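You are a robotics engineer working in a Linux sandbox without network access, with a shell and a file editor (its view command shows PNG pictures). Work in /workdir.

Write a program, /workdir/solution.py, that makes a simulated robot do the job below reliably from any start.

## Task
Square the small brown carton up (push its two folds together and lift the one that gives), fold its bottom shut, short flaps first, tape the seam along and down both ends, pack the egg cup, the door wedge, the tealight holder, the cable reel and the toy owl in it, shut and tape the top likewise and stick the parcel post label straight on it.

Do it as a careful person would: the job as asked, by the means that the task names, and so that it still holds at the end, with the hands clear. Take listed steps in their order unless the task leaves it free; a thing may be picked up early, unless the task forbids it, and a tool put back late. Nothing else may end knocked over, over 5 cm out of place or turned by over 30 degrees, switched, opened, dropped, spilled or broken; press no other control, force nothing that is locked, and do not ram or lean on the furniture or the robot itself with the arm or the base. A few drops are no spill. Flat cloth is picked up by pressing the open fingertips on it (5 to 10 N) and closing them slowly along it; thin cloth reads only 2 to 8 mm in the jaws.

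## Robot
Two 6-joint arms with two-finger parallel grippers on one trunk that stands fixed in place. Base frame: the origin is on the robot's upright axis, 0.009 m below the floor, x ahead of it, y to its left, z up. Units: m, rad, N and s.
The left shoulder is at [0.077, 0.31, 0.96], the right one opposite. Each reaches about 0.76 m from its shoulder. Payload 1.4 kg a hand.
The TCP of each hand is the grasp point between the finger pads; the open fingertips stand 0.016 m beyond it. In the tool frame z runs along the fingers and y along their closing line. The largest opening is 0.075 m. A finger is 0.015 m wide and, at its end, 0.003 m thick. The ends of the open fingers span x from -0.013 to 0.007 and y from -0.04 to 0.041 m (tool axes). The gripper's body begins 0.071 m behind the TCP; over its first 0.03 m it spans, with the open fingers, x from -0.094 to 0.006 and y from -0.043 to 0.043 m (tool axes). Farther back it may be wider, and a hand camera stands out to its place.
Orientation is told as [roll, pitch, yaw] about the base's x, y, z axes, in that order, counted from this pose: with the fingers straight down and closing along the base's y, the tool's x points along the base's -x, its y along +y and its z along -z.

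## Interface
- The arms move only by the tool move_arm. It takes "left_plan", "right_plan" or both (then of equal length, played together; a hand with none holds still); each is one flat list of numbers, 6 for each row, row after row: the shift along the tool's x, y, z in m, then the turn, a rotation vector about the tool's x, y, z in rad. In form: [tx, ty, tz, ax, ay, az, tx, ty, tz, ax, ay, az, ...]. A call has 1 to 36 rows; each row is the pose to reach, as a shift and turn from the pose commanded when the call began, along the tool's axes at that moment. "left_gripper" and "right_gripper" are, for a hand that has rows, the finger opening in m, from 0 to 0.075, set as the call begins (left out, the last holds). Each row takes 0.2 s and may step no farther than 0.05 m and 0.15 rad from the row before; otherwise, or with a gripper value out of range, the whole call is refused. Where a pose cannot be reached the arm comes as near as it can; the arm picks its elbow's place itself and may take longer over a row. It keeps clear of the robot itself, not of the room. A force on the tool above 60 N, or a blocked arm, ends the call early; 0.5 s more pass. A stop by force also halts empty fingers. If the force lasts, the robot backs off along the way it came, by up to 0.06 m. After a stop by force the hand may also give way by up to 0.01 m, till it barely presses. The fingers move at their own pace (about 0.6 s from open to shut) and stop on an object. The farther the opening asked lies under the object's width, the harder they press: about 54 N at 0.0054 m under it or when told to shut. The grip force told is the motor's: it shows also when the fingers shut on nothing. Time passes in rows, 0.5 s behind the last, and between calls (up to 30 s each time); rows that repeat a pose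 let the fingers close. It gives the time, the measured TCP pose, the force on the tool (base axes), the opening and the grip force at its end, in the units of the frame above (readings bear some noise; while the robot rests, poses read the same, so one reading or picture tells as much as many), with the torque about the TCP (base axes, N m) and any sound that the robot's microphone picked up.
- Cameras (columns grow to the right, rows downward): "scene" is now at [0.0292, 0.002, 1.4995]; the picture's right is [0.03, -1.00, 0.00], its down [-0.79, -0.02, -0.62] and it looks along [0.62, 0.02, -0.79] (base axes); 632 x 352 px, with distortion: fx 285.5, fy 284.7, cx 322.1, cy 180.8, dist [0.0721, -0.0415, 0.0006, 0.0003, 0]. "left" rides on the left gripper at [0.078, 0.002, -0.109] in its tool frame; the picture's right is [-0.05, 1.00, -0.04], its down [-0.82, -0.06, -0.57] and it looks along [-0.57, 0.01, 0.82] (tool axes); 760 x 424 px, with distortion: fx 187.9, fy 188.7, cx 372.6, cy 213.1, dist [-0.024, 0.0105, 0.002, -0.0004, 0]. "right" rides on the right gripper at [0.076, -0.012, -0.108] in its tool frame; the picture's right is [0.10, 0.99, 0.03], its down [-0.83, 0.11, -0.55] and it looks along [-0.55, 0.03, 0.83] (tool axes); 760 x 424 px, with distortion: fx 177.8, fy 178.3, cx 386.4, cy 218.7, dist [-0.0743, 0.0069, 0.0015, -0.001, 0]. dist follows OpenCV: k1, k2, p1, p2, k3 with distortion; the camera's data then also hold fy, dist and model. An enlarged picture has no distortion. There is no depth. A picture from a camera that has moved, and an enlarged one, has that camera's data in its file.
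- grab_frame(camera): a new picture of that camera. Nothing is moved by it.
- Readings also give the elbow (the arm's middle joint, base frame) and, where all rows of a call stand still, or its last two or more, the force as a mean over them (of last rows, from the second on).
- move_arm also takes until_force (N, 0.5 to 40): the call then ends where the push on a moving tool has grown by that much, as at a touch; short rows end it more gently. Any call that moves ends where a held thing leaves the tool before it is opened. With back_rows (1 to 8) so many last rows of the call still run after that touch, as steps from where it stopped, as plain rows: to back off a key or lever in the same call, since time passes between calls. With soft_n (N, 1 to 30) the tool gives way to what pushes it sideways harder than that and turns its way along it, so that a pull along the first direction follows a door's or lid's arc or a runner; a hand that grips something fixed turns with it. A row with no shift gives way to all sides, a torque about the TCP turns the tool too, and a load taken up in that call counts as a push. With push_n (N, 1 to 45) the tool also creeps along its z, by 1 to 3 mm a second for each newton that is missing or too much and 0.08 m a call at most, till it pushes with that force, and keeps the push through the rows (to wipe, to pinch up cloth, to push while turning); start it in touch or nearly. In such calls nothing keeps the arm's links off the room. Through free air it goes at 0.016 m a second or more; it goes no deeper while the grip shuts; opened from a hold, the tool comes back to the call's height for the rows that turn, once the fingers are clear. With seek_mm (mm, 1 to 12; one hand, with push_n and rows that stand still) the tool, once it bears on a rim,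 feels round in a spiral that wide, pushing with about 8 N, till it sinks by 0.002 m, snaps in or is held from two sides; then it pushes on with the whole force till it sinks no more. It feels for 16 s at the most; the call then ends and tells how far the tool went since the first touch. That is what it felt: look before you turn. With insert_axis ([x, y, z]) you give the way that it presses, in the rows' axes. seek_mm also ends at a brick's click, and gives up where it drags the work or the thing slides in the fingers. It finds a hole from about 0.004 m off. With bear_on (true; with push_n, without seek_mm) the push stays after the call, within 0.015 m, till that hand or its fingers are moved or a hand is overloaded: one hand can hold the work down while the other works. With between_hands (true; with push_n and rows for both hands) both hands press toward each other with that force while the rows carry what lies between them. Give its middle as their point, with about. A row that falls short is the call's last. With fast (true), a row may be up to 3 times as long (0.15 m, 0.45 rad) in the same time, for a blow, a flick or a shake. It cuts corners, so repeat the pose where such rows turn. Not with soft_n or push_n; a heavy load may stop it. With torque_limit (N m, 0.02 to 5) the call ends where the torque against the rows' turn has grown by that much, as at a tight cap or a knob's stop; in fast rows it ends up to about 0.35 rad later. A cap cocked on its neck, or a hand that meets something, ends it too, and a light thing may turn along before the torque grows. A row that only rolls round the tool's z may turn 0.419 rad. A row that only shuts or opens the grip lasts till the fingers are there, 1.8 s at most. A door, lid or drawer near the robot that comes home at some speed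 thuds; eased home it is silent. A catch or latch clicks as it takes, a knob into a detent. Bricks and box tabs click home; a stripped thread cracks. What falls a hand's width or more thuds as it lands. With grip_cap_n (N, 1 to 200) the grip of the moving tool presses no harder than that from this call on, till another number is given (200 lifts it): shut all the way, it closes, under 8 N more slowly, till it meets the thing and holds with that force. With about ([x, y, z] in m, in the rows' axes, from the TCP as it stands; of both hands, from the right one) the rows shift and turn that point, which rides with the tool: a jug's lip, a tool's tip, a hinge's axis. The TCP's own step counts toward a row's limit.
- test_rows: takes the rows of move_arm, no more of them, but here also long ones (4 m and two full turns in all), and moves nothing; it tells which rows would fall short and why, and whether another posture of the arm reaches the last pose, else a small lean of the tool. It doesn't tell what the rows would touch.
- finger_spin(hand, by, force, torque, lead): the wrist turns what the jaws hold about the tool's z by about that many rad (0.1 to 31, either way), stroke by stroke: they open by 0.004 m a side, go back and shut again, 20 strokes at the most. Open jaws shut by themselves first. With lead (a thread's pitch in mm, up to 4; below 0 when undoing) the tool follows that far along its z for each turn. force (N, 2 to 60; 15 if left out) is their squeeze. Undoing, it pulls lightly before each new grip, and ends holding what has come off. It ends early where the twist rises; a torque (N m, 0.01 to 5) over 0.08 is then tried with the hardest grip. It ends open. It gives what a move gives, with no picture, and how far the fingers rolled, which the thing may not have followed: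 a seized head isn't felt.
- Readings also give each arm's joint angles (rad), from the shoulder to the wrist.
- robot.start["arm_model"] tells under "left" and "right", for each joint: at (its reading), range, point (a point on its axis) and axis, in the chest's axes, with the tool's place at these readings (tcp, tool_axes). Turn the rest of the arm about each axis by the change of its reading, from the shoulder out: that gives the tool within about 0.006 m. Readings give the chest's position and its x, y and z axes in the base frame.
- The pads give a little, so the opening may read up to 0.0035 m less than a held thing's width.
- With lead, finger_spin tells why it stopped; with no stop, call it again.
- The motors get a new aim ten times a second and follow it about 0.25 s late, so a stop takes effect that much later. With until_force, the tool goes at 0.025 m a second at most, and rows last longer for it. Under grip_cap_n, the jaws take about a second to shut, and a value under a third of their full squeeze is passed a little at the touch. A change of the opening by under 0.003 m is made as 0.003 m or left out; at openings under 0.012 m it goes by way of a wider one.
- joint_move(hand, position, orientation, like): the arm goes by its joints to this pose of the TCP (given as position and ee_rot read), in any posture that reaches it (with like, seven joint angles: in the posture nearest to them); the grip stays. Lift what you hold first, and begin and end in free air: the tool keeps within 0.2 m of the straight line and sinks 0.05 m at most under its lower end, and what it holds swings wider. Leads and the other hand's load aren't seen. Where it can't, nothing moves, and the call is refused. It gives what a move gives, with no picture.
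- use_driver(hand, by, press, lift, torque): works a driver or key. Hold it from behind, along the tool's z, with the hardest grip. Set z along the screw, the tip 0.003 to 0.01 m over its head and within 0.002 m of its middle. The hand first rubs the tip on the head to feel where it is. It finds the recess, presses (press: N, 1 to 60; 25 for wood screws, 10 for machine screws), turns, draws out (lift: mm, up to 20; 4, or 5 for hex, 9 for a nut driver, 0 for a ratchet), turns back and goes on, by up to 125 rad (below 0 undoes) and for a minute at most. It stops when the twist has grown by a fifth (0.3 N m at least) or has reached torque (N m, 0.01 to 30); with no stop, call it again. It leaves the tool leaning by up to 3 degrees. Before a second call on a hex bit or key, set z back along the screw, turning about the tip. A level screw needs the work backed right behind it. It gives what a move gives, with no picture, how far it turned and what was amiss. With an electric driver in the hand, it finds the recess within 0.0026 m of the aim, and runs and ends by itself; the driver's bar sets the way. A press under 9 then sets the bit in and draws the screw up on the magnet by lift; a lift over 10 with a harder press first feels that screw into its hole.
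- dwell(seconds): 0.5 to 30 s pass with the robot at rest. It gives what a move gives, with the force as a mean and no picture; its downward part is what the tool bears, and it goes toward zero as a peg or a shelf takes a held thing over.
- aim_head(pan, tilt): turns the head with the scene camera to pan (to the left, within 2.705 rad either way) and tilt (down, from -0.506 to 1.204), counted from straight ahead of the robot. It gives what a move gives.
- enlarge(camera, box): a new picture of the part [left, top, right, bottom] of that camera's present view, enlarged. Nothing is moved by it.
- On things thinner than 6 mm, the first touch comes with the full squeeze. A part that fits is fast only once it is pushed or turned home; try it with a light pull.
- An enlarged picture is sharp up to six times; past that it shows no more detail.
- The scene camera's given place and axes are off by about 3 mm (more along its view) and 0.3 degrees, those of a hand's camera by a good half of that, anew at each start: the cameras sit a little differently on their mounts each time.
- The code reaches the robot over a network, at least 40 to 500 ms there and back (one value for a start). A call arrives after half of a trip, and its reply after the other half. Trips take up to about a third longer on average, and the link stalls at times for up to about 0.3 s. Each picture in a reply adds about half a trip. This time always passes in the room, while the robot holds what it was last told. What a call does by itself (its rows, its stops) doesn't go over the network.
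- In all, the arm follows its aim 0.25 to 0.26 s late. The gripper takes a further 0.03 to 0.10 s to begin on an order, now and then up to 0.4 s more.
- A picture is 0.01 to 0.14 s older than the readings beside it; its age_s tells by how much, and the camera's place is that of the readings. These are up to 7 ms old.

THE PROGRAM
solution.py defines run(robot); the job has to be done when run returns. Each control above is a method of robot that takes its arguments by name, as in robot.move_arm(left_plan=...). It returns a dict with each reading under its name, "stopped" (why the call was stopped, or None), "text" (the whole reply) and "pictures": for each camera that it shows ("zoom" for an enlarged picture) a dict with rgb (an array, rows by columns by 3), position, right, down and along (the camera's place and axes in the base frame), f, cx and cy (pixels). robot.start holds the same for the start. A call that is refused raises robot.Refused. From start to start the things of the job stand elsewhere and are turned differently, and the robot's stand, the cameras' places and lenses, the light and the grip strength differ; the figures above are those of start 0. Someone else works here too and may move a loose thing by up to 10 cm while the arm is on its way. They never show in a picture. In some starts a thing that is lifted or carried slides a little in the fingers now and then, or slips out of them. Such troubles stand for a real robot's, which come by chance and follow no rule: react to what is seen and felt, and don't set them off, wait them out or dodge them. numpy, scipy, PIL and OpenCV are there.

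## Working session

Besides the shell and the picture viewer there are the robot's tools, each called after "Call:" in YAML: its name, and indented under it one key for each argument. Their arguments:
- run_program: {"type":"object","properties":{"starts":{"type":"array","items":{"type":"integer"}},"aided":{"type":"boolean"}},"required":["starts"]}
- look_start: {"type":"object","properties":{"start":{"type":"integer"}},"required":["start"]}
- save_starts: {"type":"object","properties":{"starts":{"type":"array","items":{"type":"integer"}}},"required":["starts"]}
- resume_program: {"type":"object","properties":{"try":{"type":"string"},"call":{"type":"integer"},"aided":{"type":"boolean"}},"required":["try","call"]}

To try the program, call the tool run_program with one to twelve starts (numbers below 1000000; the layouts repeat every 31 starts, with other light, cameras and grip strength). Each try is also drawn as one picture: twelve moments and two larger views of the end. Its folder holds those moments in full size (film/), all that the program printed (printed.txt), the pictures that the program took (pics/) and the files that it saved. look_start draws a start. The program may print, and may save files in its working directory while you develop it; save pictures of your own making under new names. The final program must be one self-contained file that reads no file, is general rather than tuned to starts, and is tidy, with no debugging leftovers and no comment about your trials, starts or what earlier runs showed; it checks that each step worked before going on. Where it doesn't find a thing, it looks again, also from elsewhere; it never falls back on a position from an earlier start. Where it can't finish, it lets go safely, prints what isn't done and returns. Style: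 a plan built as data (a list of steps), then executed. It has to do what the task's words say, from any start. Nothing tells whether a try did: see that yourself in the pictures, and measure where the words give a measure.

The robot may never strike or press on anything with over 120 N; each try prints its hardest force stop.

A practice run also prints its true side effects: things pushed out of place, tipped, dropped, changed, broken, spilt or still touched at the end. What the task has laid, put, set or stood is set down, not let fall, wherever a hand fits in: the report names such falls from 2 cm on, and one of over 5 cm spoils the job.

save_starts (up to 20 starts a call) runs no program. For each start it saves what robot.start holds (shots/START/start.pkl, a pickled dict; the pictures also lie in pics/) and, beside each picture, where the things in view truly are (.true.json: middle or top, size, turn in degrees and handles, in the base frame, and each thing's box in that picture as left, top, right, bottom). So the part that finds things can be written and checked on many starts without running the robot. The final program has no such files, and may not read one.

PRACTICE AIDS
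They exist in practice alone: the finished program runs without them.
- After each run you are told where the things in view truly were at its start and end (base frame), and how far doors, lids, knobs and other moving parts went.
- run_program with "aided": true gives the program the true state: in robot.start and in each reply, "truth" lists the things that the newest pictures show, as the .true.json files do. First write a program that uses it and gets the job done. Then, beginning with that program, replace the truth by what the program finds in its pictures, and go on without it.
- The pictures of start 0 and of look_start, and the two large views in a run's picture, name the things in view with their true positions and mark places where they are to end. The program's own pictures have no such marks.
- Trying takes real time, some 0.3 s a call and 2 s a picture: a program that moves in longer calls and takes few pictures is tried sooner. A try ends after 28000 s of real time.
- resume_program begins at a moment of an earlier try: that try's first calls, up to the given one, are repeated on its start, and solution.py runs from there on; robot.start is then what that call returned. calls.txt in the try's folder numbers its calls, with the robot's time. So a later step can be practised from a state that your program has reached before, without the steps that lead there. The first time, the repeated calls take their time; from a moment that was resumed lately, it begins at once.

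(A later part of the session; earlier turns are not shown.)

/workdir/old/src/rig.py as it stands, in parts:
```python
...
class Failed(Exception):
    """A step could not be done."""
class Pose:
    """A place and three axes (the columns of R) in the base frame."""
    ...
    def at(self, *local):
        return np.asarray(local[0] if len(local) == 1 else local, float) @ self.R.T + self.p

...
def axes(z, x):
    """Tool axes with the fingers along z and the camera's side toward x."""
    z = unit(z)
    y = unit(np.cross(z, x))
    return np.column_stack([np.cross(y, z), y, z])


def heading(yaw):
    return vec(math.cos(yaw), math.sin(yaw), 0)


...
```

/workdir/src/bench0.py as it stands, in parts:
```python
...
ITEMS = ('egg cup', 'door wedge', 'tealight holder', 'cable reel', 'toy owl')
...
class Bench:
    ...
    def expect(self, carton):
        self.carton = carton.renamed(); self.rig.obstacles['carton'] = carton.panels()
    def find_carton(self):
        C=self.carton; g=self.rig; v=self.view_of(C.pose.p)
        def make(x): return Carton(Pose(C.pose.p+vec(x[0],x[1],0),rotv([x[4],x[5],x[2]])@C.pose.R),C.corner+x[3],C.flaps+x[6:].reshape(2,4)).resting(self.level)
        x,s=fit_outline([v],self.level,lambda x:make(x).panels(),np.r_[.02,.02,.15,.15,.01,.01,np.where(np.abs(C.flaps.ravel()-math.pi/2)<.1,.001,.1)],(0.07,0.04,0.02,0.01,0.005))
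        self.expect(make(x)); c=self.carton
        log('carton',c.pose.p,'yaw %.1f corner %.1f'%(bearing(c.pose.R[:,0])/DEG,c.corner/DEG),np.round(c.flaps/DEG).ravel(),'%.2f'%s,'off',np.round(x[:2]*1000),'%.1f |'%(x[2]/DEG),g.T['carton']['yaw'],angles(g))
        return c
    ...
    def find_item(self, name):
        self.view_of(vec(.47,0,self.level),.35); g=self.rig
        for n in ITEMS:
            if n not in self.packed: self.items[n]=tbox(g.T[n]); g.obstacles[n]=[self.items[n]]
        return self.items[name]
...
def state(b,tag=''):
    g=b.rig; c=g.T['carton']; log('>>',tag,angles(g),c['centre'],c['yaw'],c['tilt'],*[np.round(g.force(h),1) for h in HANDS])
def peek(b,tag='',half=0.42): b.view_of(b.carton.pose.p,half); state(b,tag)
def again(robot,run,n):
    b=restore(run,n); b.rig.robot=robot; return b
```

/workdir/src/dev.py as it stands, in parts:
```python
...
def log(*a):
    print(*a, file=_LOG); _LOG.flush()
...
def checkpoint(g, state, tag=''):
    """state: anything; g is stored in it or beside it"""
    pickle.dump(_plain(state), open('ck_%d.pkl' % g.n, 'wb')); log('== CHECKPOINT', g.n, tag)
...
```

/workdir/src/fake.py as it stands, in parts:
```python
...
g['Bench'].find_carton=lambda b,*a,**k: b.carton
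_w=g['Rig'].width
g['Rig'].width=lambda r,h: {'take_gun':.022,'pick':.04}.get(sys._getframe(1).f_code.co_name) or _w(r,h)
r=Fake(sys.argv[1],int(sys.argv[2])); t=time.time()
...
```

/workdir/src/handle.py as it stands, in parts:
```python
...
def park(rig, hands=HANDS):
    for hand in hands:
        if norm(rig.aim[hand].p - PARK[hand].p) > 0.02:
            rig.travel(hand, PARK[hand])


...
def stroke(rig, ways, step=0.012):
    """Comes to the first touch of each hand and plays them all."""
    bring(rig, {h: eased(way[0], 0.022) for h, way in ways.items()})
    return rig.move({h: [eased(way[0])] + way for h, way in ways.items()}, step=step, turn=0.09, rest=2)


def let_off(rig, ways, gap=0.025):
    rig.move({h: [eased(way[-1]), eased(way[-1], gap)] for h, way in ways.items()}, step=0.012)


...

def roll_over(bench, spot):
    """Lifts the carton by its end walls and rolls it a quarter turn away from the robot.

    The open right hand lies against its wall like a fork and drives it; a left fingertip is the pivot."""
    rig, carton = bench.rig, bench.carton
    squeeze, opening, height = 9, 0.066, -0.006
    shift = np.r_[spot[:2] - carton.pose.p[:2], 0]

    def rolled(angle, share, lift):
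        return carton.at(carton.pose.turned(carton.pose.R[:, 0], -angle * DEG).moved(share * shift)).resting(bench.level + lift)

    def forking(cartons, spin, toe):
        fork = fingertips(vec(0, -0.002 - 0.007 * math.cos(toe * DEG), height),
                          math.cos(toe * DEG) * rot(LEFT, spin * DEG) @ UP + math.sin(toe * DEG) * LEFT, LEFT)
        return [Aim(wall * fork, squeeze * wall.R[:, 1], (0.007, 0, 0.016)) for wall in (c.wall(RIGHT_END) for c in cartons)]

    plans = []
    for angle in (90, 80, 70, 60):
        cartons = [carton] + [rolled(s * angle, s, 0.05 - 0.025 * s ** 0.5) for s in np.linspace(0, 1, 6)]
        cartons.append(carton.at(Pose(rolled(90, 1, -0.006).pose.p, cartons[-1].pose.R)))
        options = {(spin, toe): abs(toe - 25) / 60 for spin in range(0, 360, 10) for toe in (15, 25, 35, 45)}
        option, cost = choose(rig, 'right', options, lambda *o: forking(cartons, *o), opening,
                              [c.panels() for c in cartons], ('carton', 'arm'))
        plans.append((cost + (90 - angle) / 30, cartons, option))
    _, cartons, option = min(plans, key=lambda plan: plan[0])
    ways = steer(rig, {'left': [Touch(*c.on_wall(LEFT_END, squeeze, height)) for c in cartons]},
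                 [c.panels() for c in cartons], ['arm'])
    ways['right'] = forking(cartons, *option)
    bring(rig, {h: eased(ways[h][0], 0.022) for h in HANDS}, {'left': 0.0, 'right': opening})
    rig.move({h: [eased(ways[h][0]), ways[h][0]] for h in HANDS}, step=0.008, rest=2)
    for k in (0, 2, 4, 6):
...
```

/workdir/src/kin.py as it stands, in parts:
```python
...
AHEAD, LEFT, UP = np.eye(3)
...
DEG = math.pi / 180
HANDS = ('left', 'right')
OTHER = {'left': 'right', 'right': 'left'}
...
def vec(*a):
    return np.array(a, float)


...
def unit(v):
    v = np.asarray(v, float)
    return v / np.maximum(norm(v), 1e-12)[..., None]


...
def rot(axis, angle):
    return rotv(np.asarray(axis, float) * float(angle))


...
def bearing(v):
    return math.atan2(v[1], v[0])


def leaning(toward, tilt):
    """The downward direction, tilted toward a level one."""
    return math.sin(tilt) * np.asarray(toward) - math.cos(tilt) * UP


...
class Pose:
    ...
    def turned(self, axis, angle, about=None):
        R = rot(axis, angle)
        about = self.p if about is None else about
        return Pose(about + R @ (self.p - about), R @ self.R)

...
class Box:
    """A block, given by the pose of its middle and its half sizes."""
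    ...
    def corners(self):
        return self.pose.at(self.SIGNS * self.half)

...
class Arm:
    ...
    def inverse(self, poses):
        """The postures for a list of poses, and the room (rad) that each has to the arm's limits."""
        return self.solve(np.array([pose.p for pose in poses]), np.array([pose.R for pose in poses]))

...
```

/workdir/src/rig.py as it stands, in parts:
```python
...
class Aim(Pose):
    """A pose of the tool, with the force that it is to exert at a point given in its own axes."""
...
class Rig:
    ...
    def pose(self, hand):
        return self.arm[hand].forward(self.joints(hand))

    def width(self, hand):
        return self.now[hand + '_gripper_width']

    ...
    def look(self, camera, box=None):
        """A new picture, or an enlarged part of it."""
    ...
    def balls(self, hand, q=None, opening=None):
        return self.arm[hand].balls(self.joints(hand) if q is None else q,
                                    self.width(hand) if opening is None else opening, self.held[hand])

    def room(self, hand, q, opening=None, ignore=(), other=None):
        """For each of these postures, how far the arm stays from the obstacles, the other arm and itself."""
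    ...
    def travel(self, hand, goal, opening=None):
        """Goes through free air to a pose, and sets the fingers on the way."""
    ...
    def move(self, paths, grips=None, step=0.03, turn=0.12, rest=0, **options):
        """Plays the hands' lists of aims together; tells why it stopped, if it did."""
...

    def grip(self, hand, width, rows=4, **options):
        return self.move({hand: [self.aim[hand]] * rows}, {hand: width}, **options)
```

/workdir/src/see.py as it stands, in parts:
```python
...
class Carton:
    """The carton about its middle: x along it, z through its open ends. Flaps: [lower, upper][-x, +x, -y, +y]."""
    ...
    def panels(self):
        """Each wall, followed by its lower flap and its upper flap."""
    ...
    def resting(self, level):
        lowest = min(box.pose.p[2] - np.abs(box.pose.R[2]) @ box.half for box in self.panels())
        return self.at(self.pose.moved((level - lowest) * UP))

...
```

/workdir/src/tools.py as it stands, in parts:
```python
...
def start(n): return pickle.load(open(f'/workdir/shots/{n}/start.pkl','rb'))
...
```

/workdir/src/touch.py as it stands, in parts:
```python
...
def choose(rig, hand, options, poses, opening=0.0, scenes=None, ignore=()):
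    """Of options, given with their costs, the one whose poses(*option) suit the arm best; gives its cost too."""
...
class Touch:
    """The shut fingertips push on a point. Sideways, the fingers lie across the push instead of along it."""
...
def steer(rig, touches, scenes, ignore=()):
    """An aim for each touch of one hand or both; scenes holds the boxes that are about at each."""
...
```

```bash
cd /workdir && cat > src/pack.py <<'EOF'
from tape import *  # LOCAL

# ---------------------------------------------------------------- packing

# Where each thing goes on the carton's floor, and the tilt at which the hand fits in with it there.
SLOTS = {'egg cup': (0.004, -0.01, 0), 'door wedge': (0.053, 0.03, 30), 'tealight holder': (-0.053, -0.03, 30),
         'cable reel': (0.056, -0.03, 32), 'toy owl': (-0.04, 0.03, 22)}


def gripping(item, yaw, tilt):
    """The hand on a thing from above, tilted toward its camera's side, which faces this yaw (degrees)."""
    side = heading(yaw * DEG)
    return Pose(item.pose.p + (max(0.022, 2 * item.half[2] - 0.016) - item.half[2]) * UP, axes(leaning(-side, tilt * DEG), side))


def grip_yaws(item):
    """A long thing is taken across its width, a round one from any side."""
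    if item.half[0] > 1.5 * item.half[1]:
        return bearing(item.pose.R[:, 0]) / DEG + vec(0, 180)
    return range(0, 360, 15)


def pick(bench, hand, name, pose):
    rig, item = bench.rig, bench.items[name]
    rig.travel(hand, pose.moved(0.06 * UP), min(0.075, 2 * item.half[1] + 0.026))
    rig.move({hand: pose.moved(0.035 * UP)}, step=0.015)
    rig.true_up(hand)
    rig.move({hand: pose}, step=0.012, rest=1)
    rig.grip(hand, 0, 7, grip_cap_n=14)
    log('pick', hand, name, rig.width(hand), 2 * item.half[1], rig.pose(hand).p - pose.p)  # DEV
    if abs(rig.width(hand) - 2 * item.half[1]) > 0.015:
        raise Failed('the %s is not in the hand' % name)
    del rig.obstacles[name]
    ends = item.pose.at(np.outer((-1, 1), (item.half[0] - item.half[1], 0, 0)))
    rig.held[hand] = np.c_[pose.local(ends), np.full(2, item.half[1] + 0.003)]
    rig.move({hand: pose.moved(0.07 * UP)}, step=0.015)


def release(bench, hand):
    rig = bench.rig
    rig.grip(hand, min(0.075, rig.width(hand) + 0.012))
    rig.held[hand] = None


def pass_over(bench, name):
    """The left hand sets a thing down where the right one reaches it."""
    rig, item = bench.rig, bench.items[name]
    others = [box for other, box in bench.items.items() if other != name]
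    spot = np.r_[bench.relay, bench.level + item.half[2]]

    def poses(yaw, tilt, turn):
        moved = Box(Pose(spot), item.half)
        return [gripping(item, yaw, tilt), gripping(item, yaw, tilt).moved(0.07 * UP),
                gripping(moved, turn, tilt).moved(0.06 * UP), gripping(moved, turn, tilt)]

    options = {(yaw, tilt, turn): abs(tilt - 20) / 100 + abs(turn - 170) / 200
               for yaw in grip_yaws(item) for tilt in range(10, 61, 10) for turn in range(110, 181, 15)}
    (yaw, tilt, turn), _ = choose(rig, 'left', options, poses, min(0.075, 2 * item.half[1] + 0.026),
                                  [others] * 4, ('table', 'order tray', 'arm', *ITEMS))
    way = poses(yaw, tilt, turn)
    pick(bench, 'left', name, way[0])
    rig.travel('left', way[2])
    rig.move({'left': way[3].moved(-0.004 * UP)}, step=0.01, rest=1)
    release(bench, 'left')
    rig.move({'left': way[2]}, step=0.015)
    rig.obstacles[name] = [Box(Pose(spot, rot(UP, (turn - yaw) * DEG) @ item.pose.R), item.half)]
    park(rig, ['left'])


def way_in(bench, pose, opening):
    """Poses that lead down to this one in the carton, keeping the hand off its flaps as far as there is room."""
    rig, carton = bench.rig, bench.carton
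    middles, radii = rig.balls('right', rig.arm['right'].inverse([pose])[0][0], opening)
    local, inner = carton.pose.local(middles), vec(Carton.LENGTH, Carton.WIDTH) / 2
    way = []
    for lift, margins in ((0.2, (.03, .03)), (0.16, (.03, .03)), (0.125, (.02, .03)), (0.09, (.02, .02)), (0.06, (.02, .01))):
        low = local[:, 2] - radii + min(lift, 0.16) < Carton.HEIGHT / 2 + Carton.FLAP + 0.02
        least = margins - inner - (local[low, :2] - radii[low, None]).min(0)
        most = inner - margins - (local[low, :2] + radii[low, None]).max(0)
        shift = np.where(least < most, np.clip(0, least, most), (least + most) / 2)
        way.append(pose.moved(carton.pose.R @ np.r_[shift, lift]))
    log('way in', np.round([carton.pose.local(w.p) for w in way], 3).tolist())  # DEV
    return way + [pose.moved(0.045 * UP), pose.moved(-0.003 * UP)]


def pack(bench, name):
    rig = bench.rig
    x, y, tilt = SLOTS[name]

    def plan():
        item = bench.find_item(name)
        others = [box for other, box in bench.items.items() if other != name]
        return item, *choose(rig, 'right', {(yaw,): 0 for yaw in grip_yaws(item)},
                             lambda yaw: [gripping(item, yaw, tilt), gripping(item, yaw, tilt).moved(0.07 * UP)],
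                             min(0.075, 2 * item.half[1] + 0.026), [others] * 2, ('table', 'order tray', 'arm', *ITEMS))

    item, (yaw,), cost = plan()
    if cost > 0.6:
        park(rig, ['right'])
        pass_over(bench, name)
        item, (yaw,), cost = plan()
    carton = bench.find_carton()
    pick(bench, 'right', name, gripping(item, yaw, tilt))
    slot = Box(Pose(np.r_[carton.pose.at(x, y, 0)[:2], bench.level + 0.008 + item.half[2]]), item.half)
    way = way_in(bench, gripping(slot, bearing(-x * carton.pose.R[:, 0]) / DEG, tilt), rig.width('right'))
    rig.travel('right', way[0])
    for w in way[1:]:  # DEV
        rig.move({'right': w}, step=0.012, rest=1); state(bench, np.round((rig.pose('right').p - w.p) * 1000))  # DEV
    peek(bench)  # DEV
    release(bench, 'right')
    rig.move({'right': way[::-1]}, step=0.015)
    bench.packed.append(name)
    del bench.items[name]
    rig.look('right'); log(name, carton.pose.local(rig.T[name]['centre']), rig.T[name]['tilt'])  # DEV
    park(rig, ['right'])
EOF
python3 - <<'EOF'
s=open('/workdir/src/rig.py').read()
s=s.replace('''    def grip(self, hand''','''    def true_up(self, hand):
        """Makes up for what the joints' friction has left the tool short of its aim."""
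        aim = self.aim[hand]
        self.move({hand: Aim(aim.moved(np.clip(aim.p - self.pose(hand).p, -0.012, 0.012)), aim.force, aim.point)}, rest=1)
        self.aim[hand] = aim

    def grip(self, hand''')
open('/workdir/src/rig.py','w').write(s)
EOF
cat > exp/e15.py <<'EOF'
def run(robot):
    b=again(robot,'039',269); g=b.rig
    roll_over(b,vec(.39,-.24)); checkpoint(g,b,'lying')
    if robot.start['truth'] and 10<g.T['carton']['tilt']<170: return
    roll_over(b,vec(.39,-.29)); checkpoint(g,b,'over')
    if robot.start['truth'] and g.T['carton']['centre'][2]>.81: return
    park(g); b.relay=vec(.42,-.10)
    for n in ITEMS: pack(b,n); checkpoint(g,b,n)
EOF
sed -i "s/'pick':.04/'pick':.046/" src/fake.py; ./mk e15; python3 src/fake.py 039 269 | tail -n +13 | cut -c1-150
```

```text
choose right (0,) 1300.00 [1000. 1000.]
choose left (210, 40, 125) 0.43 [0. 0. 0. 0.]
pick left egg cup 0.046 0.048 [ 0. -0. -0.]
choose right (0,) 1300.00 [1000. 1000.]
sim 90 s, cpu 3 sTraceback (most recent call last):
  File "/workdir/src/fake.py", line 31, in <module>
    try: G['run'](r)
         ~~~~~~~~^^^
  File "/workdir/solution.py", line 1263, in run
    for n in ITEMS: pack(b,n); checkpoint(g,b,n)
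                    ~~~~^^^^^
  File "/workdir/solution.py", line 1241, in pack
    pick(bench, 'right', name, gripping(item, yaw, tilt))
    ~~~~^^^^^^^^^^^^^^^^^^^^^^^^^^^^^^^^^^^^^^^^^^^^^^^^^
  File "/workdir/solution.py", line 1163, in pick
    rig.travel(hand, pose.moved(0.06 * UP), min(0.075, 2 * item.half[1] + 0.026))
    ~~~~~~~~~~^^^^^^^^^^^^^^^^^^^^^^^^^^^^^^^^^^^^^^^^^^^^^^^^^^^^^^^^^^^^^^^^^^^
  File "/workdir/solution.py", line 392, in travel
    raise Failed('the %s arm cannot reach there' % hand)
<run_path>.Failed: the right arm cannot reach there
```

```bash
cd /workdir && python3 - <<'EOF'
s=open('/workdir/src/fake.py').read()
s=s.replace("_w=g['Rig'].width","""def _fi(b,n): b.items[n]=b.rig.obstacles[n][0]; return b.items[n]
g['Bench'].find_item=_fi
_w=g['Rig'].width""")
open('/workdir/src/fake.py','w').write(s)
EOF
./mk e15; python3 src/fake.py 039 269 | tail -n +13 | cut -c1-150
```

```text
choose right (0,) 1300.00 [1000. 1000.]
choose left (210, 40, 125) 0.43 [0. 0. 0. 0.]
pick left egg cup 0.046 0.048 [ 0. -0. -0.]
choose right (195,) 0.53 [0.4 0.4]
pick right egg cup 0.046 0.048 [0. 0. 0.]
way in [[0.004, -0.01, 0.184], [0.004, -0.01, 0.144], [0.004, -0.01, 0.109], [-0.008, -0.008, 0.074], [0.007, -0.01, 0.044]]
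egg cup [-0.3608  0.1721 -0.0253] 0
== CHECKPOINT 325 egg cup
choose right (np.float64(-164.0),) 1300.00 [1000. 1000.]
choose left (np.float64(-164.0), 40, 140) 0.39 [0. 0. 0. 0.]
pick left door wedge 0.046 0.034 [ 0.  0. -0.]
choose right (np.float64(140.00000000000003),) 1.10 [0.9 0.7]
pick right door wedge 0.046 0.034 [-0.  0.  0.]
way in [[0.037, 0.025, 0.177], [0.037, 0.025, 0.137], [0.059, 0.015, 0.102], [0.058, 0.008, 0.067], [0.058, 0.018, 0.037]]
door wedge [-0.5029  0.1168 -0.0311] 0
== CHECKPOINT 354 door wedge
choose right (240,) 1150.15 [   1. 1000.]
choose left (135, 40, 125) 0.43 [0. 0. 0. 0.]
pick left tealight holder 0.046 0.058 [ 0. -0. -0.]
choose right (105,) 0.75 [0.6 0.6]
pick right tealight holder 0.046 0.058 [0. 0. 0.]
way in [[-0.048, -0.013, 0.177], [-0.048, -0.013, 0.137], [-0.065, -0.013, 0.102], [-0.059, -0.008, 0.067], [-0.059, -0.018, 0.037]]
tealight holder [-0.4233  0.0993 -0.0314] 0
== CHECKPOINT 384 tealight holder
choose right (0,) 1300.00 [1000. 1000.]
choose left (105, 40, 125) 0.43 [0. 0. 0. 0.]
pick left cable reel 0.046 0.048 [ 0.  0. -0.]
choose right (120,) 0.39 [0.3 0.2]
pick right cable reel 0.046 0.048 [0. 0. 0.]
way in [[0.053, -0.018, 0.177], [0.053, -0.018, 0.137], [0.069, -0.015, 0.102], [0.061, -0.008, 0.067], [0.061, -0.018, 0.037]]
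cable reel [-0.4269  0.1724 -0.0341] 0
== CHECKPOINT 413 cable reel
choose right (225,) 1.03 [0.3 0.9]
choose left (75, 50, 155) 0.39 [0. 0. 0. 0.]
pick left toy owl 0.046 0.042 [-0.  0. -0.]
choose right (180,) 0.64 [0.5 0.4]
pick right toy owl 0.046 0.042 [-0. -0.  0.]
way in [[-0.04, 0.021, 0.181], [-0.04, 0.021, 0.141], [-0.04, 0.021, 0.106], [-0.048, 0.008, 0.071], [-0.047, 0.018, 0.041]]
toy owl [-0.3461  0.1048 -0.0266] 0
== CHECKPOINT 442 toy owl
sim 410 s, cpu 6 s
```

```bash
cd /workdir && python3 - <<'EOF'
s=open('/workdir/src/pack.py').read()
s=s.replace('''def pick(bench''','''def grip_for_packing(bench, name, item):
    """The right hand's best grip on a thing, at the tilt that it is packed with, and its cost."""
    tilt = SLOTS[name][2]
    others = [box for other, box in bench.items.items() if other != name]
    (yaw,), cost = choose(bench.rig, 'right', {(yaw,): 0 for yaw in grip_yaws(item)},
                          lambda yaw: [gripping(item, yaw, tilt), gripping(item, yaw, tilt).moved(0.07 * UP)],
                          min(0.075, 2 * item.half[1] + 0.026), [others] * 2, ('table', 'order tray', 'arm', *ITEMS))
    return gripping(item, yaw, tilt), cost


def pick(bench''')
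s=s.replace('''    options = {(yaw, tilt, turn): abs(tilt - 20) / 100 + abs(turn - 170) / 200
               for yaw in grip_yaws(item) for tilt in range(10, 61, 10) for turn in range(110, 181, 15)}''','''    turns = {turn: grip_for_packing(bench, name, Box(Pose(spot, rot(UP, turn * DEG)), item.half))[1] for turn in range(120, 196, 15)}
    options = {(yaw, tilt, turn): abs(tilt - 20) / 100 + cost
               for yaw in grip_yaws(item) for tilt in range(10, 61, 10) for turn, cost in turns.items()}''')
a=s.index('    def plan():'); b=s.index('    slot = Box')
s=s[:a]+'''    pose, cost = grip_for_packing(bench, name, bench.find_item(name))
    if cost > 0.6:
        pass_over(bench, name)
        pose, cost = grip_for_packing(bench, name, bench.find_item(name))
    item, carton = bench.items[name], bench.find_carton()
    pick(bench, 'right', name, pose)
'''+s[b:]
open('/workdir/src/pack.py','w').write(s)
EOF
sed -i 's/vec(.39,-.24)/vec(.39,-.26)/; s/vec(.39,-.29)/vec(.38,-.32)/' exp/e15.py; ./mk e15; python3 src/fake.py 039 269 | grep -v 'choose right\|way in' | cut -c1-150 | head -20
```

```text
steer {'left': array([0., 0., 0., 0., 0., 0., 0., 0.])}
== CHECKPOINT 281 lying
steer {'left': array([0., 0., 0., 0., 0., 0., 0., 0.])}
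== CHECKPOINT 293 over
choose left (165, 30, 120) 0.10 [0. 0. 0. 0.]
pick left egg cup 0.046 0.048 [ 0.  0. -0.]
pick right egg cup 0.046 0.048 [-0.  0. -0.]
egg cup [-0.3906  0.1827 -0.0252] 0
== CHECKPOINT 325 egg cup
choose left (np.float64(-164.0), 30, 120) 0.10 [0. 0. 0. 0.]
pick left door wedge 0.046 0.034 [ 0. -0. -0.]
pick right door wedge 0.046 0.034 [0. 0. 0.]
door wedge [-0.5328  0.1274 -0.031 ] 0
== CHECKPOINT 354 door wedge
choose left (135, 30, 120) 0.10 [0. 0. 0. 0.]
pick left tealight holder 0.046 0.058 [ 0. -0. -0.]
pick right tealight holder 0.046 0.058 [-0.  0. -0.]
tealight holder [-0.4531  0.1099 -0.0313] 0
== CHECKPOINT 384 tealight holder
choose left (105, 30, 120) 0.10 [0. 0. 0. 0.]
```

Call:
resume_program:
  try: "039_start6"
  call: 269
  aided: true

```text
start 6: the program ran to its end; ended at 857 s after 13 calls; force stops 0; side effects: none; picture: runs/042_start6/film.png
truly, at the start (base frame, m): small brown carton middle [0.425, -0.142, 0.747], turned -108.0 degrees; egg cup middle [0.553, 0.073, 0.771], turned -117.0 degrees; small brown carton inside top [0.382, -0.128, 0.823], turned -108.0 degrees; door wedge middle [0.495, 0.215, 0.765], turned -164.0 degrees; tealight holder middle [0.479, 0.135, 0.765], turned 154.0 degrees; cable reel middle [0.552, 0.139, 0.762], turned 97.0 degrees; toy owl middle [0.485, 0.058, 0.77], turned -80.0 degrees; parcel post label middle [0.663, -0.077, 0.82], turned -96.0 degrees; small brown carton left bottom flap middle [0.354, -0.083, 0.753], turned to 0.0 degrees (shut 90.0, open 0.0); small brown carton front bottom flap middle [0.34, -0.115, 0.747], turned to 0.0 degrees (shut 90.0, open 0.0); small brown carton left wall middle [0.435, -0.108, 0.753], turned to 2.0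 degrees (shut 90.0, open 0.0); small brown carton back bottom flap middle [0.295, -0.258, 0.756], turned to 0.0 degrees (shut 90.0, open 0.0); small brown carton back wall middle [0.379, -0.285, 0.756], turned to 178.0 degrees (shut 90.0, open 0.0); small brown carton right bottom flap middle [0.288, -0.292, 0.749], turned to -0.0 degrees (shut 90.0, open 0.0); small brown carton left top flap middle [0.516, -0.134, 0.753], turned to 0.0 degrees (shut 90.0, open 0.0); small brown carton front top flap middle [0.509, -0.168, 0.747], turned to 0.0 degrees (shut 90.0, open 0.0)
truly, at the end (base frame, m): small brown carton middle [0.443, -0.261, 0.871], turned 91.0 degrees; egg cup middle [0.555, 0.074, 0.771], turned -117.0 degrees; small brown carton inside top [0.366, -0.262, 0.916], turned 91.0 degrees; door wedge middle [0.497, 0.215, 0.765], turned -164.0 degrees; cable reel middle [0.554, 0.14, 0.762], turned 97.0 degrees; parcel post label middle [0.663, -0.077, 0.82], turned -96.0 degrees; small brown carton right top flap middle [0.365, -0.148, 0.786], turned to -1.4 degrees (shut 90.0, open 0.0); small brown carton left wall middle [0.368, -0.373, 0.871], turned to 89.1 degrees (shut 90.0, open 0.0); small brown carton left top flap middle [0.368, -0.372, 0.786], turned to 1.5 degrees (shut 90.0, open 0.0); small brown carton right wall middle [0.364, -0.149, 0.871], turned to 89.1 degrees (shut 90.0, open 0.0); small brown carton left bottom flap middle [0.368, -0.335, 0.914], turned to 96.0 degrees (shut 90.0, open 0.0); small brown carton right bottom flap middle [0.365, -0.187, 0.916], turned to 93.9 degrees (shut 90.0, open 0.0); small brown carton front bottom flap middle [0.405, -0.261, 0.922], turned to 90.6 degrees (shut 90.0, open 0.0); small brown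 carton back top flap middle [0.29, -0.261, 0.783], turned to 0.6 degrees (shut 90.0, open 0.0); small brown carton back wall middle [0.289, -0.261, 0.871], turned to 90.9 degrees (shut 90.0, open 0.0); small brown carton back bottom flap middle [0.327, -0.261, 0.922], turned to 90.5 degrees (shut 90.0, open 0.0)
truly, parts that move: small brown carton left bottom flap turns from 90 (shut) to 0 (open) degrees: 0 at the start, 0 to 96.3 on the way, 96 at the end; small brown carton front bottom flap turns from 90 (shut) to 0 (open) degrees: 0 at the start, 0 to 90.6 on the way, 90.6 at the end; small brown carton left wall turns from 90 (shut) to 0 (open) degrees: 2 at the start, 2 to 89.1 on the way, 89.1 at the end; small brown carton back bottom flap turns from 90 (shut) to 0 (open) degrees: 0 at the start, 0 to 90.5 on the way, 90.5 at the end; small brown carton back wall turns from 90 (shut) to 0 (open) degrees: 178 at the start, 90.9 to 178 on the way, 90.9 at the end; small brown carton right bottom flap turns from 90 (shut) to 0 (open) degrees: -0 at the start, -0 to 94.2 on the way, 93.9 at the end; small brown carton left top flap turns from 90 (shut) to 0 (open) degrees: 0 at the start, 0 to 2.1 on the way, 1.5 at the end; small brown carton front top flap turns from 90 (shut) to 0 (open) degrees: 0 at the start, 0 to 0 on the way, 0 at the end
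```

```bash
cd /workdir && ./lg | grep -v 'choose right\|way in' | sed 's/array//g'; ALL=1 ./zs - 5 316
```

```text
runs/042_start6
steer {'left': ([0., 0., 0., 0., 0., 0., 0., 0.])}
>> (0, [([ 0., 0., -7.]), ([-2., 3., -4.])]) [0.472, -0.191, 0.893] 89.0 90 [-0.6 -8.4 -0.7] [1.1 8.6 1.4]
>> (2, [([ 1., 1., -3.]), ([-4., 7., -3.])]) [0.46, -0.224, 0.905] 85.0 89 [-0.2 -8.8 0.5] [-1. 6.6 2.2]
>> (4, [([ 5., 2., 11.]), ([ 2., 7., 15.])]) [0.456, -0.25, 0.878] 84.0 77 [ -0.8 -10. -1.8] [ 0.2 9. -2.8]
>> (6, [([10., -2., 39.]), ([3., 1., 2.])]) [0.465, -0.261, 0.86] 91.0 72 [ -0.3 -11. -5.8] [-1.2 10.1 -2.4]
carton [ 0.4071 -0.2658 0.8245] yaw -89.2 corner 84.4 [-3. 10. -3. 11. 90. 90. 90. 90.] 0.61 off [17. -6.] -0.4 | 91.0
== CHECKPOINT 282 lying
5
```

View /workdir/tmp/a.png

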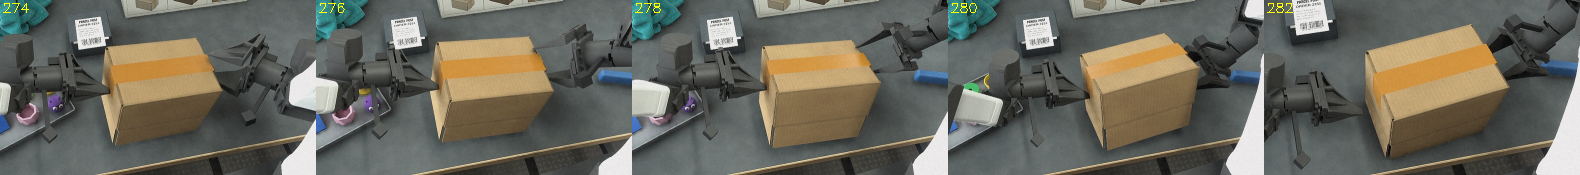

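```bash
cd /workdir && python3 - <<'EOF'
s=open('src/handle.py').read()
a=s.index('def roll_over')
s=s[:a]+'''def roll_over(bench, spot):
    """Tips the carton a quarter turn over its near edge, with a fingertip on each end wall as a pivot."""
    rig, carton = bench.rig, bench.carton
    axis = heading(bearing(carton.pose.R[:, 0]))
    ahead = np.cross(UP, axis)
    depths = (np.vstack([box.corners() for box in carton.panels()]) - carton.pose.p) @ ahead
    start = Pose(np.r_[spot[:2], carton.pose.p[2]] + (0.135 - depths.max()) * ahead, carton.pose.R)
    edge = np.r_[start.p[:2], bench.level] + depths.min() * ahead
    pivot = start.local(start.at(0, 0, -0.01) + 0.015 * unit(start.p - edge))
    poses = [carton.pose] + [start.turned(axis, angle * DEG, edge) for angle in (0, 12, 24, 36, 48, 58, 68, 80, 90)]
    drift = np.r_[spot[:2] - poses[-1].p[:2], 0]
    poses[-2:] = poses[-2].moved(0.3 * drift), poses[-1].moved(0.6 * drift), poses[-1].moved(drift)
    touches = {hand: [Touch(pose.at(pivot - side * (Carton.LENGTH / 2 + Carton.BOARD) * AHEAD), 8.5 * side * axis - 1.0 * UP)
                      for pose in poses] for hand, side in zip(HANDS, (1, -1))}
    ways = steer(rig, touches, [carton.at(pose).panels() for pose in poses])
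    stroke(rig, {h: w[:2] for h, w in ways.items()})
    for k in (2, 4, 6, 8, 10):
        rig.move({h: ways[h][k:k + 2] for h in HANDS}, step=0.01, turn=0.08, rest=1)
        peek(bench, (k, [np.round((rig.pose(h).p - rig.aim[h].p) * 1000) for h in HANDS]), 0.5)  # DEV
    let_off(rig, ways)
    bench.expect(carton.at(poses[-1]))
    bench.find_carton()
'''
open('src/handle.py','w').write(s)
EOF
./mk e15; python3 src/fake.py 039 269 | grep -v 'choose right\|way in' | cut -c1-190 | head -4
```

```text
steer {'left': array([0., 0., 0., 0., 0., 0., 0., 0., 0., 0., 0.]), 'right': array([0.1, 0.1, 0.1, 0.1, 0.1, 0.1, 0.1, 0.1, 0.1, 0.1, 0.1])}
== CHECKPOINT 284 lying
steer {'left': array([0., 0., 0., 0., 0., 0., 0., 0., 0., 0., 0.]), 'right': array([0. , 0.1, 0.1, 0.1, 0.1, 0.1, 0.1, 0.1, 0.1, 0.1, 0.1])}
== CHECKPOINT 298 over
```

Call:
resume_program:
  try: "039_start6"
  call: 269
  aided: true

```text
start 6: the program ran to its end; ended at 866 s after 16 calls; force stops 0; side effects: none; picture: runs/043_start6/film.png
truly, at the start (base frame, m): small brown carton middle [0.425, -0.142, 0.747], turned -108.0 degrees; egg cup middle [0.553, 0.073, 0.771], turned -117.0 degrees; small brown carton inside top [0.382, -0.128, 0.823], turned -108.0 degrees; door wedge middle [0.495, 0.215, 0.765], turned -164.0 degrees; tealight holder middle [0.479, 0.135, 0.765], turned 154.0 degrees; cable reel middle [0.552, 0.139, 0.762], turned 97.0 degrees; toy owl middle [0.485, 0.058, 0.77], turned -80.0 degrees; parcel post label middle [0.663, -0.077, 0.82], turned -96.0 degrees; small brown carton left bottom flap middle [0.354, -0.083, 0.753], turned to 0.0 degrees (shut 90.0, open 0.0); small brown carton front bottom flap middle [0.34, -0.115, 0.747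], turned to 0.0 degrees (shut 90.0, open 0.0); small brown carton left wall middle [0.435, -0.108, 0.753], turned to 2.0 degrees (shut 90.0, open 0.0); small brown carton back bottom flap middle [0.295, -0.258, 0.756], turned to 0.0 degrees (shut 90.0, open 0.0); small brown carton back wall middle [0.379, -0.285, 0.756], turned to 178.0 degrees (shut 90.0, open 0.0); small brown carton right bottom flap middle [0.288, -0.292, 0.749], turned to -0.0 degrees (shut 90.0, open 0.0); small brown carton left top flap middle [0.516, -0.134, 0.753], turned to 0.0 degrees (shut 90.0, open 0.0); small brown carton front top flap middle [0.509, -0.168, 0.747], turned to 0.0 degrees (shut 90.0, open 0.0)
truly, at the end (base frame, m): small brown carton middle [0.445, -0.27, 0.871], turned 86.0 degrees; egg cup middle [0.555, 0.074, 0.771], turned -117.0 degrees; small brown carton inside top [0.368, -0.264, 0.916], turned 86.0 degrees; door wedge middle [0.497, 0.215, 0.765], turned -164.0 degrees; tealight holder middle [0.481, 0.135, 0.765], turned 155.0 degrees; cable reel middle [0.554, 0.14, 0.762], turned 97.0 degrees; toy owl middle [0.488, 0.058, 0.77], turned -80.0 degrees; parcel post label middle [0.663, -0.077, 0.82], turned -96.0 degrees; small brown carton left wall middle [0.36, -0.375, 0.871], turned to 89.1 degrees (shut 90.0, open 0.0); small brown carton right top flap middle [0.376, -0.151, 0.786], turned to -0.1 degrees (shut 90.0, open 0.0); small brown carton right wall middle [0.376, -0.151, 0.871], turned to 89.1 degrees (shut 90.0, open 0.0); small brown carton left top flap middle [0.36, -0.375, 0.786], turned to -0.4 degrees (shut 90.0, open 0.0); small brown carton left bottom flap middle [0.363, -0.337, 0.914], turned to 96.0 degrees (shut 90.0,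 open 0.0); small brown carton right bottom flap middle [0.373, -0.189, 0.916], turned to 93.8 degrees (shut 90.0, open 0.0); small brown carton front bottom flap middle [0.407, -0.267, 0.922], turned to 90.6 degrees (shut 90.0, open 0.0); small brown carton back top flap middle [0.291, -0.256, 0.783], turned to -0.4 degrees (shut 90.0, open 0.0)
truly, parts that move: small brown carton left bottom flap turns from 90 (shut) to 0 (open) degrees: 0 at the start, 0 to 96.3 on the way, 96 at the end; small brown carton front bottom flap turns from 90 (shut) to 0 (open) degrees: 0 at the start, 0 to 90.6 on the way, 90.6 at the end; small brown carton left wall turns from 90 (shut) to 0 (open) degrees: 2 at the start, 2 to 89.1 on the way, 89.1 at the end; small brown carton back bottom flap turns from 90 (shut) to 0 (open) degrees: 0 at the start, 0 to 90.5 on the way, 90.5 at the end; small brown carton back wall turns from 90 (shut) to 0 (open) degrees: 178 at the start, 90.9 to 178 on the way, 90.9 at the end; small brown carton right bottom flap turns from 90 (shut) to 0 (open) degrees: -0 at the start, -0 to 94.2 on the way, 93.8 at the end; small brown carton left top flap turns from 90 (shut) to 0 (open) degrees: 0 at the start, -0.4 to 0 on the way, -0.4 at the end; small brown carton front top flap turns from 90 (shut) to 0 (open) degrees: 0 at the start, 0 to 0 on the way, 0 at the end
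```

```bash
cd /workdir && ./lg | grep -v 'choose right\|way in' | sed 's/array//g'; ALL=1 ./zs - 5 316
```

```text
runs/043_start6
steer {'left': ([0., 0., 0., 0., 0., 0., 0., 0., 0., 0., 0.]), 'right': ([0.1, 0.1, 0.1, 0.1, 0.1, 0.1, 0.1, 0.1, 0.1, 0.1, 0.1])}
>> (2, [([ -5., 2., -18.]), ([ 1., 0., -8.])]) [0.467, -0.254, 0.871] 94.0 90 [ 0.6 -8.4 -0. ] [-0.9 7. 0.9]
>> (4, [([ -2., 3., -17.]), ([ 2., 1., -4.])]) [0.403, -0.257, 0.873] 93.0 90 [ 0.5 -9. 0. ] [-1.5 7. 0.4]
>> (6, [([4., 1., 3.]), ([ 4., -3., -6.])]) [0.361, -0.261, 0.872] 93.0 92 [-0.1 -9.4 -0.7] [-1.9 7. 1.1]
>> (8, [([ 8., -8., 33.]), ([ -4., -10., -8.])]) [0.394, -0.277, 0.871] 85.0 92 [-0.2 -8. -4. ] [ 1.5 11.6 -0.3]
>> (10, [([ 2., -6., 26.]), ([ -2., -10., -7.])]) [0.439, -0.276, 0.871] 83.0 90 [ 2.1 -11.3 -4.4] [ 0.6 10.6 0.5]
carton [ 0.3456 -0.2653 0.825 ] yaw -94.6 corner 94.1 [ 2. -4. 1. 10. 90. 90. 90. 90.] 0.52 off [-44. -5.] -5.5 | 86.0
== CHECKPOINT 285 lying
6
```

View /workdir/tmp/a.png

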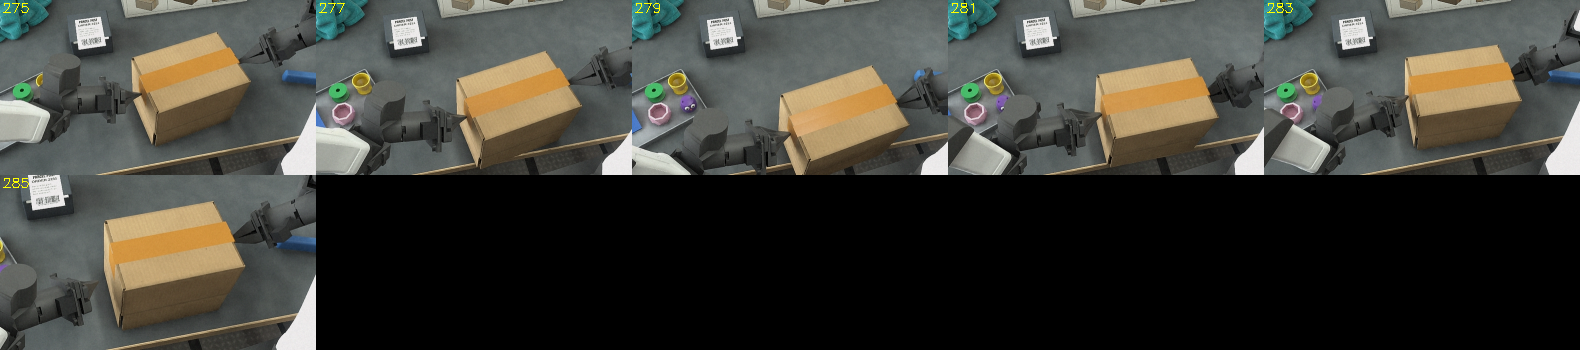

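```bash
cd /workdir && python3 - <<'EOF'
s=open('src/handle.py').read()
a=s.index('def roll_over')
s=s[:a]+'''def lay_over(bench, spot):
    """Lifts the standing carton by a fingertip on each end wall, near the robot's side, so that its weight lays it over."""
    rig, carton = bench.rig, bench.carton
    axis, pivot = heading(bearing(carton.pose.R[:, 0])), vec(0, -0.052, -0.003)
    poses = []
    for share, angle, rise in ((0, 0, 0), (0.2, 12, 0.035), (0.5, 45, 0.07), (0.8, 80, 0.08), (0.9, 90, 0.04), (1, 90, 0.004)):
        turned = carton.pose.turned(axis, -angle * DEG, carton.pose.at(pivot))
        poses.append(turned.moved(np.r_[share * (spot[:2] - carton.pose.at(pivot)[:2]), rise]))
    touches = {hand: [Touch(pose.at(pivot - side * (Carton.LENGTH / 2 + Carton.BOARD) * AHEAD), 8.5 * side * axis)
                      for pose in poses] for hand, side in zip(HANDS, (1, -1))}
    ways = steer(rig, touches, [carton.at(pose).panels() for pose in poses])
    stroke(rig, {h: w[:1] for h, w in ways.items()})
    for k in range(1, 6):
        rig.move({h: ways[h][k] for h in HANDS}, step=0.008, turn=0.08, rest=1)
        peek(bench, (k, [np.round((rig.pose(h).p - rig.aim[h].p) * 1000) for h in HANDS]), 0.5)  # DEV
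    let_off(rig, ways)
    bench.expect(carton.at(poses[-1]).resting(bench.level))
    bench.find_carton()


def stand_up(bench, spot):
    """Pinches the lying carton's upper flap on the robot's side and raises that end till the carton stands."""
    rig, carton = bench.rig, bench.carton
    axis = heading(bearing(carton.pose.R[:, 0]))
    ahead = np.cross(UP, axis)
    pinch = carton.pose.local(carton.pose.p - 0.108 * ahead + (Carton.WIDTH + Carton.BOARD) / 2 * UP)

    def raised(angle, lift=0.0):
        shift = min(1, angle / 55) * np.r_[spot[:2] - carton.pose.p[:2], 0] - 0.06 * math.sin(2 * angle * DEG) * ahead
        return carton.at(carton.pose.turned(axis, -angle * DEG).moved(shift)).resting(bench.level + lift)

    stages = {angle: raised(angle, 0.012 * (0 < angle < 90)).pose for angle in (0, 12, 25, 45, 60, 65, 70, 80, 90)}

    def poses(first, last, slant, side):
        def pinching(angle, pitch):
            along = rot(axis, -pitch * DEG) @ ahead
            return Pose(stages[angle].at(pinch), axes(math.cos(slant * DEG) * along + math.sin(slant * DEG) * axis, side * axis))

        start, end = pinching(0, first), pinching(90, last)
        return [start.moved(-0.05 * ahead), start, pinching(first, first), pinching(45, 45), pinching(last, last),
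                pinching(last, last).moved(-0.012 * UP), end, end.moved(0.05 * UP)]

    options = {(first, last, slant, side): (first + 90 - last) / 100 + abs(slant) / 200 for first in (0, 12, 25)
               for last in (60, 65, 70, 80) for slant in range(-50, 51, 10) for side in (1, -1) if slant * side <= 20}
    picks = {h: choose(rig, h, options, poses, 0.04, None, ('carton', 'arm')) for h in HANDS}
    hand = min(picks, key=lambda h: picks[h][1])
    way = poses(*picks[hand][0])
    park(rig, [OTHER[hand]])
    rig.travel(hand, way[0], 0.05)
    rig.move({hand: way[1]}, step=0.015, rest=1)
    rig.grip(hand, 0, 6, grip_cap_n=25)
    rig.move({hand: way[2:6]}, step=0.012, turn=0.08, rest=2)
    peek(bench, rig.width(hand), 0.5)  # DEV
    rig.grip(hand, 0.05)
    rig.move({hand: way[6]}, step=0.008, rest=2)
    rig.move({hand: way[7]}, step=0.015)
    bench.expect(raised(90))
    park(rig)
    bench.find_carton()
'''
open('src/handle.py','w').write(s)
EOF
cat > exp/e15.py <<'EOF'
def run(robot):
    b=again(robot,'039',269); g=b.rig
    lay_over(b,vec(.44,-.27)); checkpoint(g,b,'lying')
    if robot.start['truth'] and 10<g.T['carton']['tilt']<170: return
    stand_up(b,vec(.38,-.32)); checkpoint(g,b,'over')
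    if robot.start['truth'] and not .79<g.T['carton']['centre'][2]<.81: return
    park(g); b.relay=vec(.42,-.10)
    for n in ITEMS: pack(b,n); checkpoint(g,b,n)
EOF
./mk e15; python3 src/fake.py 039 269 | cut -c1-190 | head -5
```

```text
steer {'left': array([0., 0., 0., 0., 0., 0.]), 'right': array([0. , 0. , 0.1, 0.1, 0.1, 0.1])}
== CHECKPOINT 284 lying
choose left (25, 60, 50, -1) 1113.36 [   0.3    0.     0.     0.  1000.     1.2 1000.  1000. ]
choose right (25, 80, 20, 1) 1.28 [0.8 0.3 0.2 0.  0.  0.  0.  0. ]
== CHECKPOINT 296 over
```

Call:
resume_program:
  try: "039_start6"
  call: 269
  aided: true

```text
start 6: the program ran to its end; ended at 1285 s after 191 calls; force stops 0; side effects: none; picture: runs/044_start6/film.png
truly, at the start (base frame, m): small brown carton middle [0.425, -0.142, 0.747], turned -108.0 degrees; egg cup middle [0.553, 0.073, 0.771], turned -117.0 degrees; small brown carton inside top [0.382, -0.128, 0.823], turned -108.0 degrees; door wedge middle [0.495, 0.215, 0.765], turned -164.0 degrees; tealight holder middle [0.479, 0.135, 0.765], turned 154.0 degrees; cable reel middle [0.552, 0.139, 0.762], turned 97.0 degrees; toy owl middle [0.485, 0.058, 0.77], turned -80.0 degrees; parcel post label middle [0.663, -0.077, 0.82], turned -96.0 degrees; small brown carton left bottom flap middle [0.354, -0.083, 0.753], turned to 0.0 degrees (shut 90.0, open 0.0); small brown carton front bottom flap middle [0.34, -0.115, 0.747], turned to 0.0 degrees (shut 90.0, open 0.0); small brown carton left wall middle [0.435, -0.108, 0.753], turned to 2.0 degrees (shut 90.0, open 0.0); small brown carton back bottom flap middle [0.295, -0.258, 0.756], turned to 0.0 degrees (shut 90.0, open 0.0); small brown carton back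 wall middle [0.379, -0.285, 0.756], turned to 178.0 degrees (shut 90.0, open 0.0); small brown carton right bottom flap middle [0.288, -0.292, 0.749], turned to -0.0 degrees (shut 90.0, open 0.0); small brown carton left top flap middle [0.516, -0.134, 0.753], turned to 0.0 degrees (shut 90.0, open 0.0); small brown carton front top flap middle [0.509, -0.168, 0.747], turned to 0.0 degrees (shut 90.0, open 0.0)
truly, at the end (base frame, m): small brown carton middle [0.27, -0.323, 0.797], turned 95.0 degrees; egg cup middle [0.334, -0.319, 0.771], turned 137.0 degrees; small brown carton inside top [0.346, -0.316, 0.753], turned 95.0 degrees; door wedge middle [0.39, -0.374, 0.769], turned 88.0 degrees; tealight holder middle [0.311, -0.26, 0.769], turned -66.0 degrees; cable reel middle [0.33, -0.375, 0.766], turned 87.0 degrees; toy owl middle [0.369, -0.274, 0.774], turned 72.0 degrees; parcel post label middle [0.663, -0.077, 0.82], turned -96.0 degrees; small brown carton front top flap middle [0.27, -0.323, 0.886], turned to 0.0 degrees (shut 90.0, open 0.0); small brown carton left top flap middle [0.356, -0.427, 0.882], turned to -0.7 degrees (shut 90.0, open 0.0); small brown carton left wall middle [0.356, -0.426, 0.797], turned to 89.1 degrees (shut 90.0, open 0.0); small brown carton left bottom flap middle [0.352, -0.388, 0.751], turned to 90.6 degrees (shut 90.0, open 0.0); blue tape gun middle [0.341, -0.708, 0.774], turned -115.0 degrees; small brown carton back top flap middle [0.425, -0.307, 0.886], turned to -4.2 degrees (shut 90.0, open 0.0); small brown carton right top flap middle [0.336, -0.203, 0.882], turned to -1.4 degrees (shut 90.0, open 0.0); small brown carton back bottom flap middle [0.385, -0.31, 0.747], turned to 90.4 degrees (shut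 90.0, open 0.0)
truly, parts that move: small brown carton left bottom flap turns from 90 (shut) to 0 (open) degrees: 0 at the start, 0 to 96.3 on the way, 90.6 at the end; small brown carton front bottom flap turns from 90 (shut) to 0 (open) degrees: 0 at the start, 0 to 90.6 on the way, 90.4 at the end; small brown carton left wall turns from 90 (shut) to 0 (open) degrees: 2 at the start, 2 to 89.1 on the way, 89.1 at the end; small brown carton back bottom flap turns from 90 (shut) to 0 (open) degrees: 0 at the start, 0 to 90.5 on the way, 90.4 at the end; small brown carton back wall turns from 90 (shut) to 0 (open) degrees: 178 at the start, 90.9 to 178 on the way, 90.9 at the end; small brown carton right bottom flap turns from 90 (shut) to 0 (open) degrees: -0 at the start, -0 to 94.2 on the way, 90.3 at the end; small brown carton left top flap turns from 90 (shut) to 0 (open) degrees: 0 at the start, -0.7 to 0 on the way, -0.7 at the end; small brown carton front top flap turns from 90 (shut) to 0 (open) degrees: 0 at the start, 0 to 0.8 on the way, 0 at the end
```

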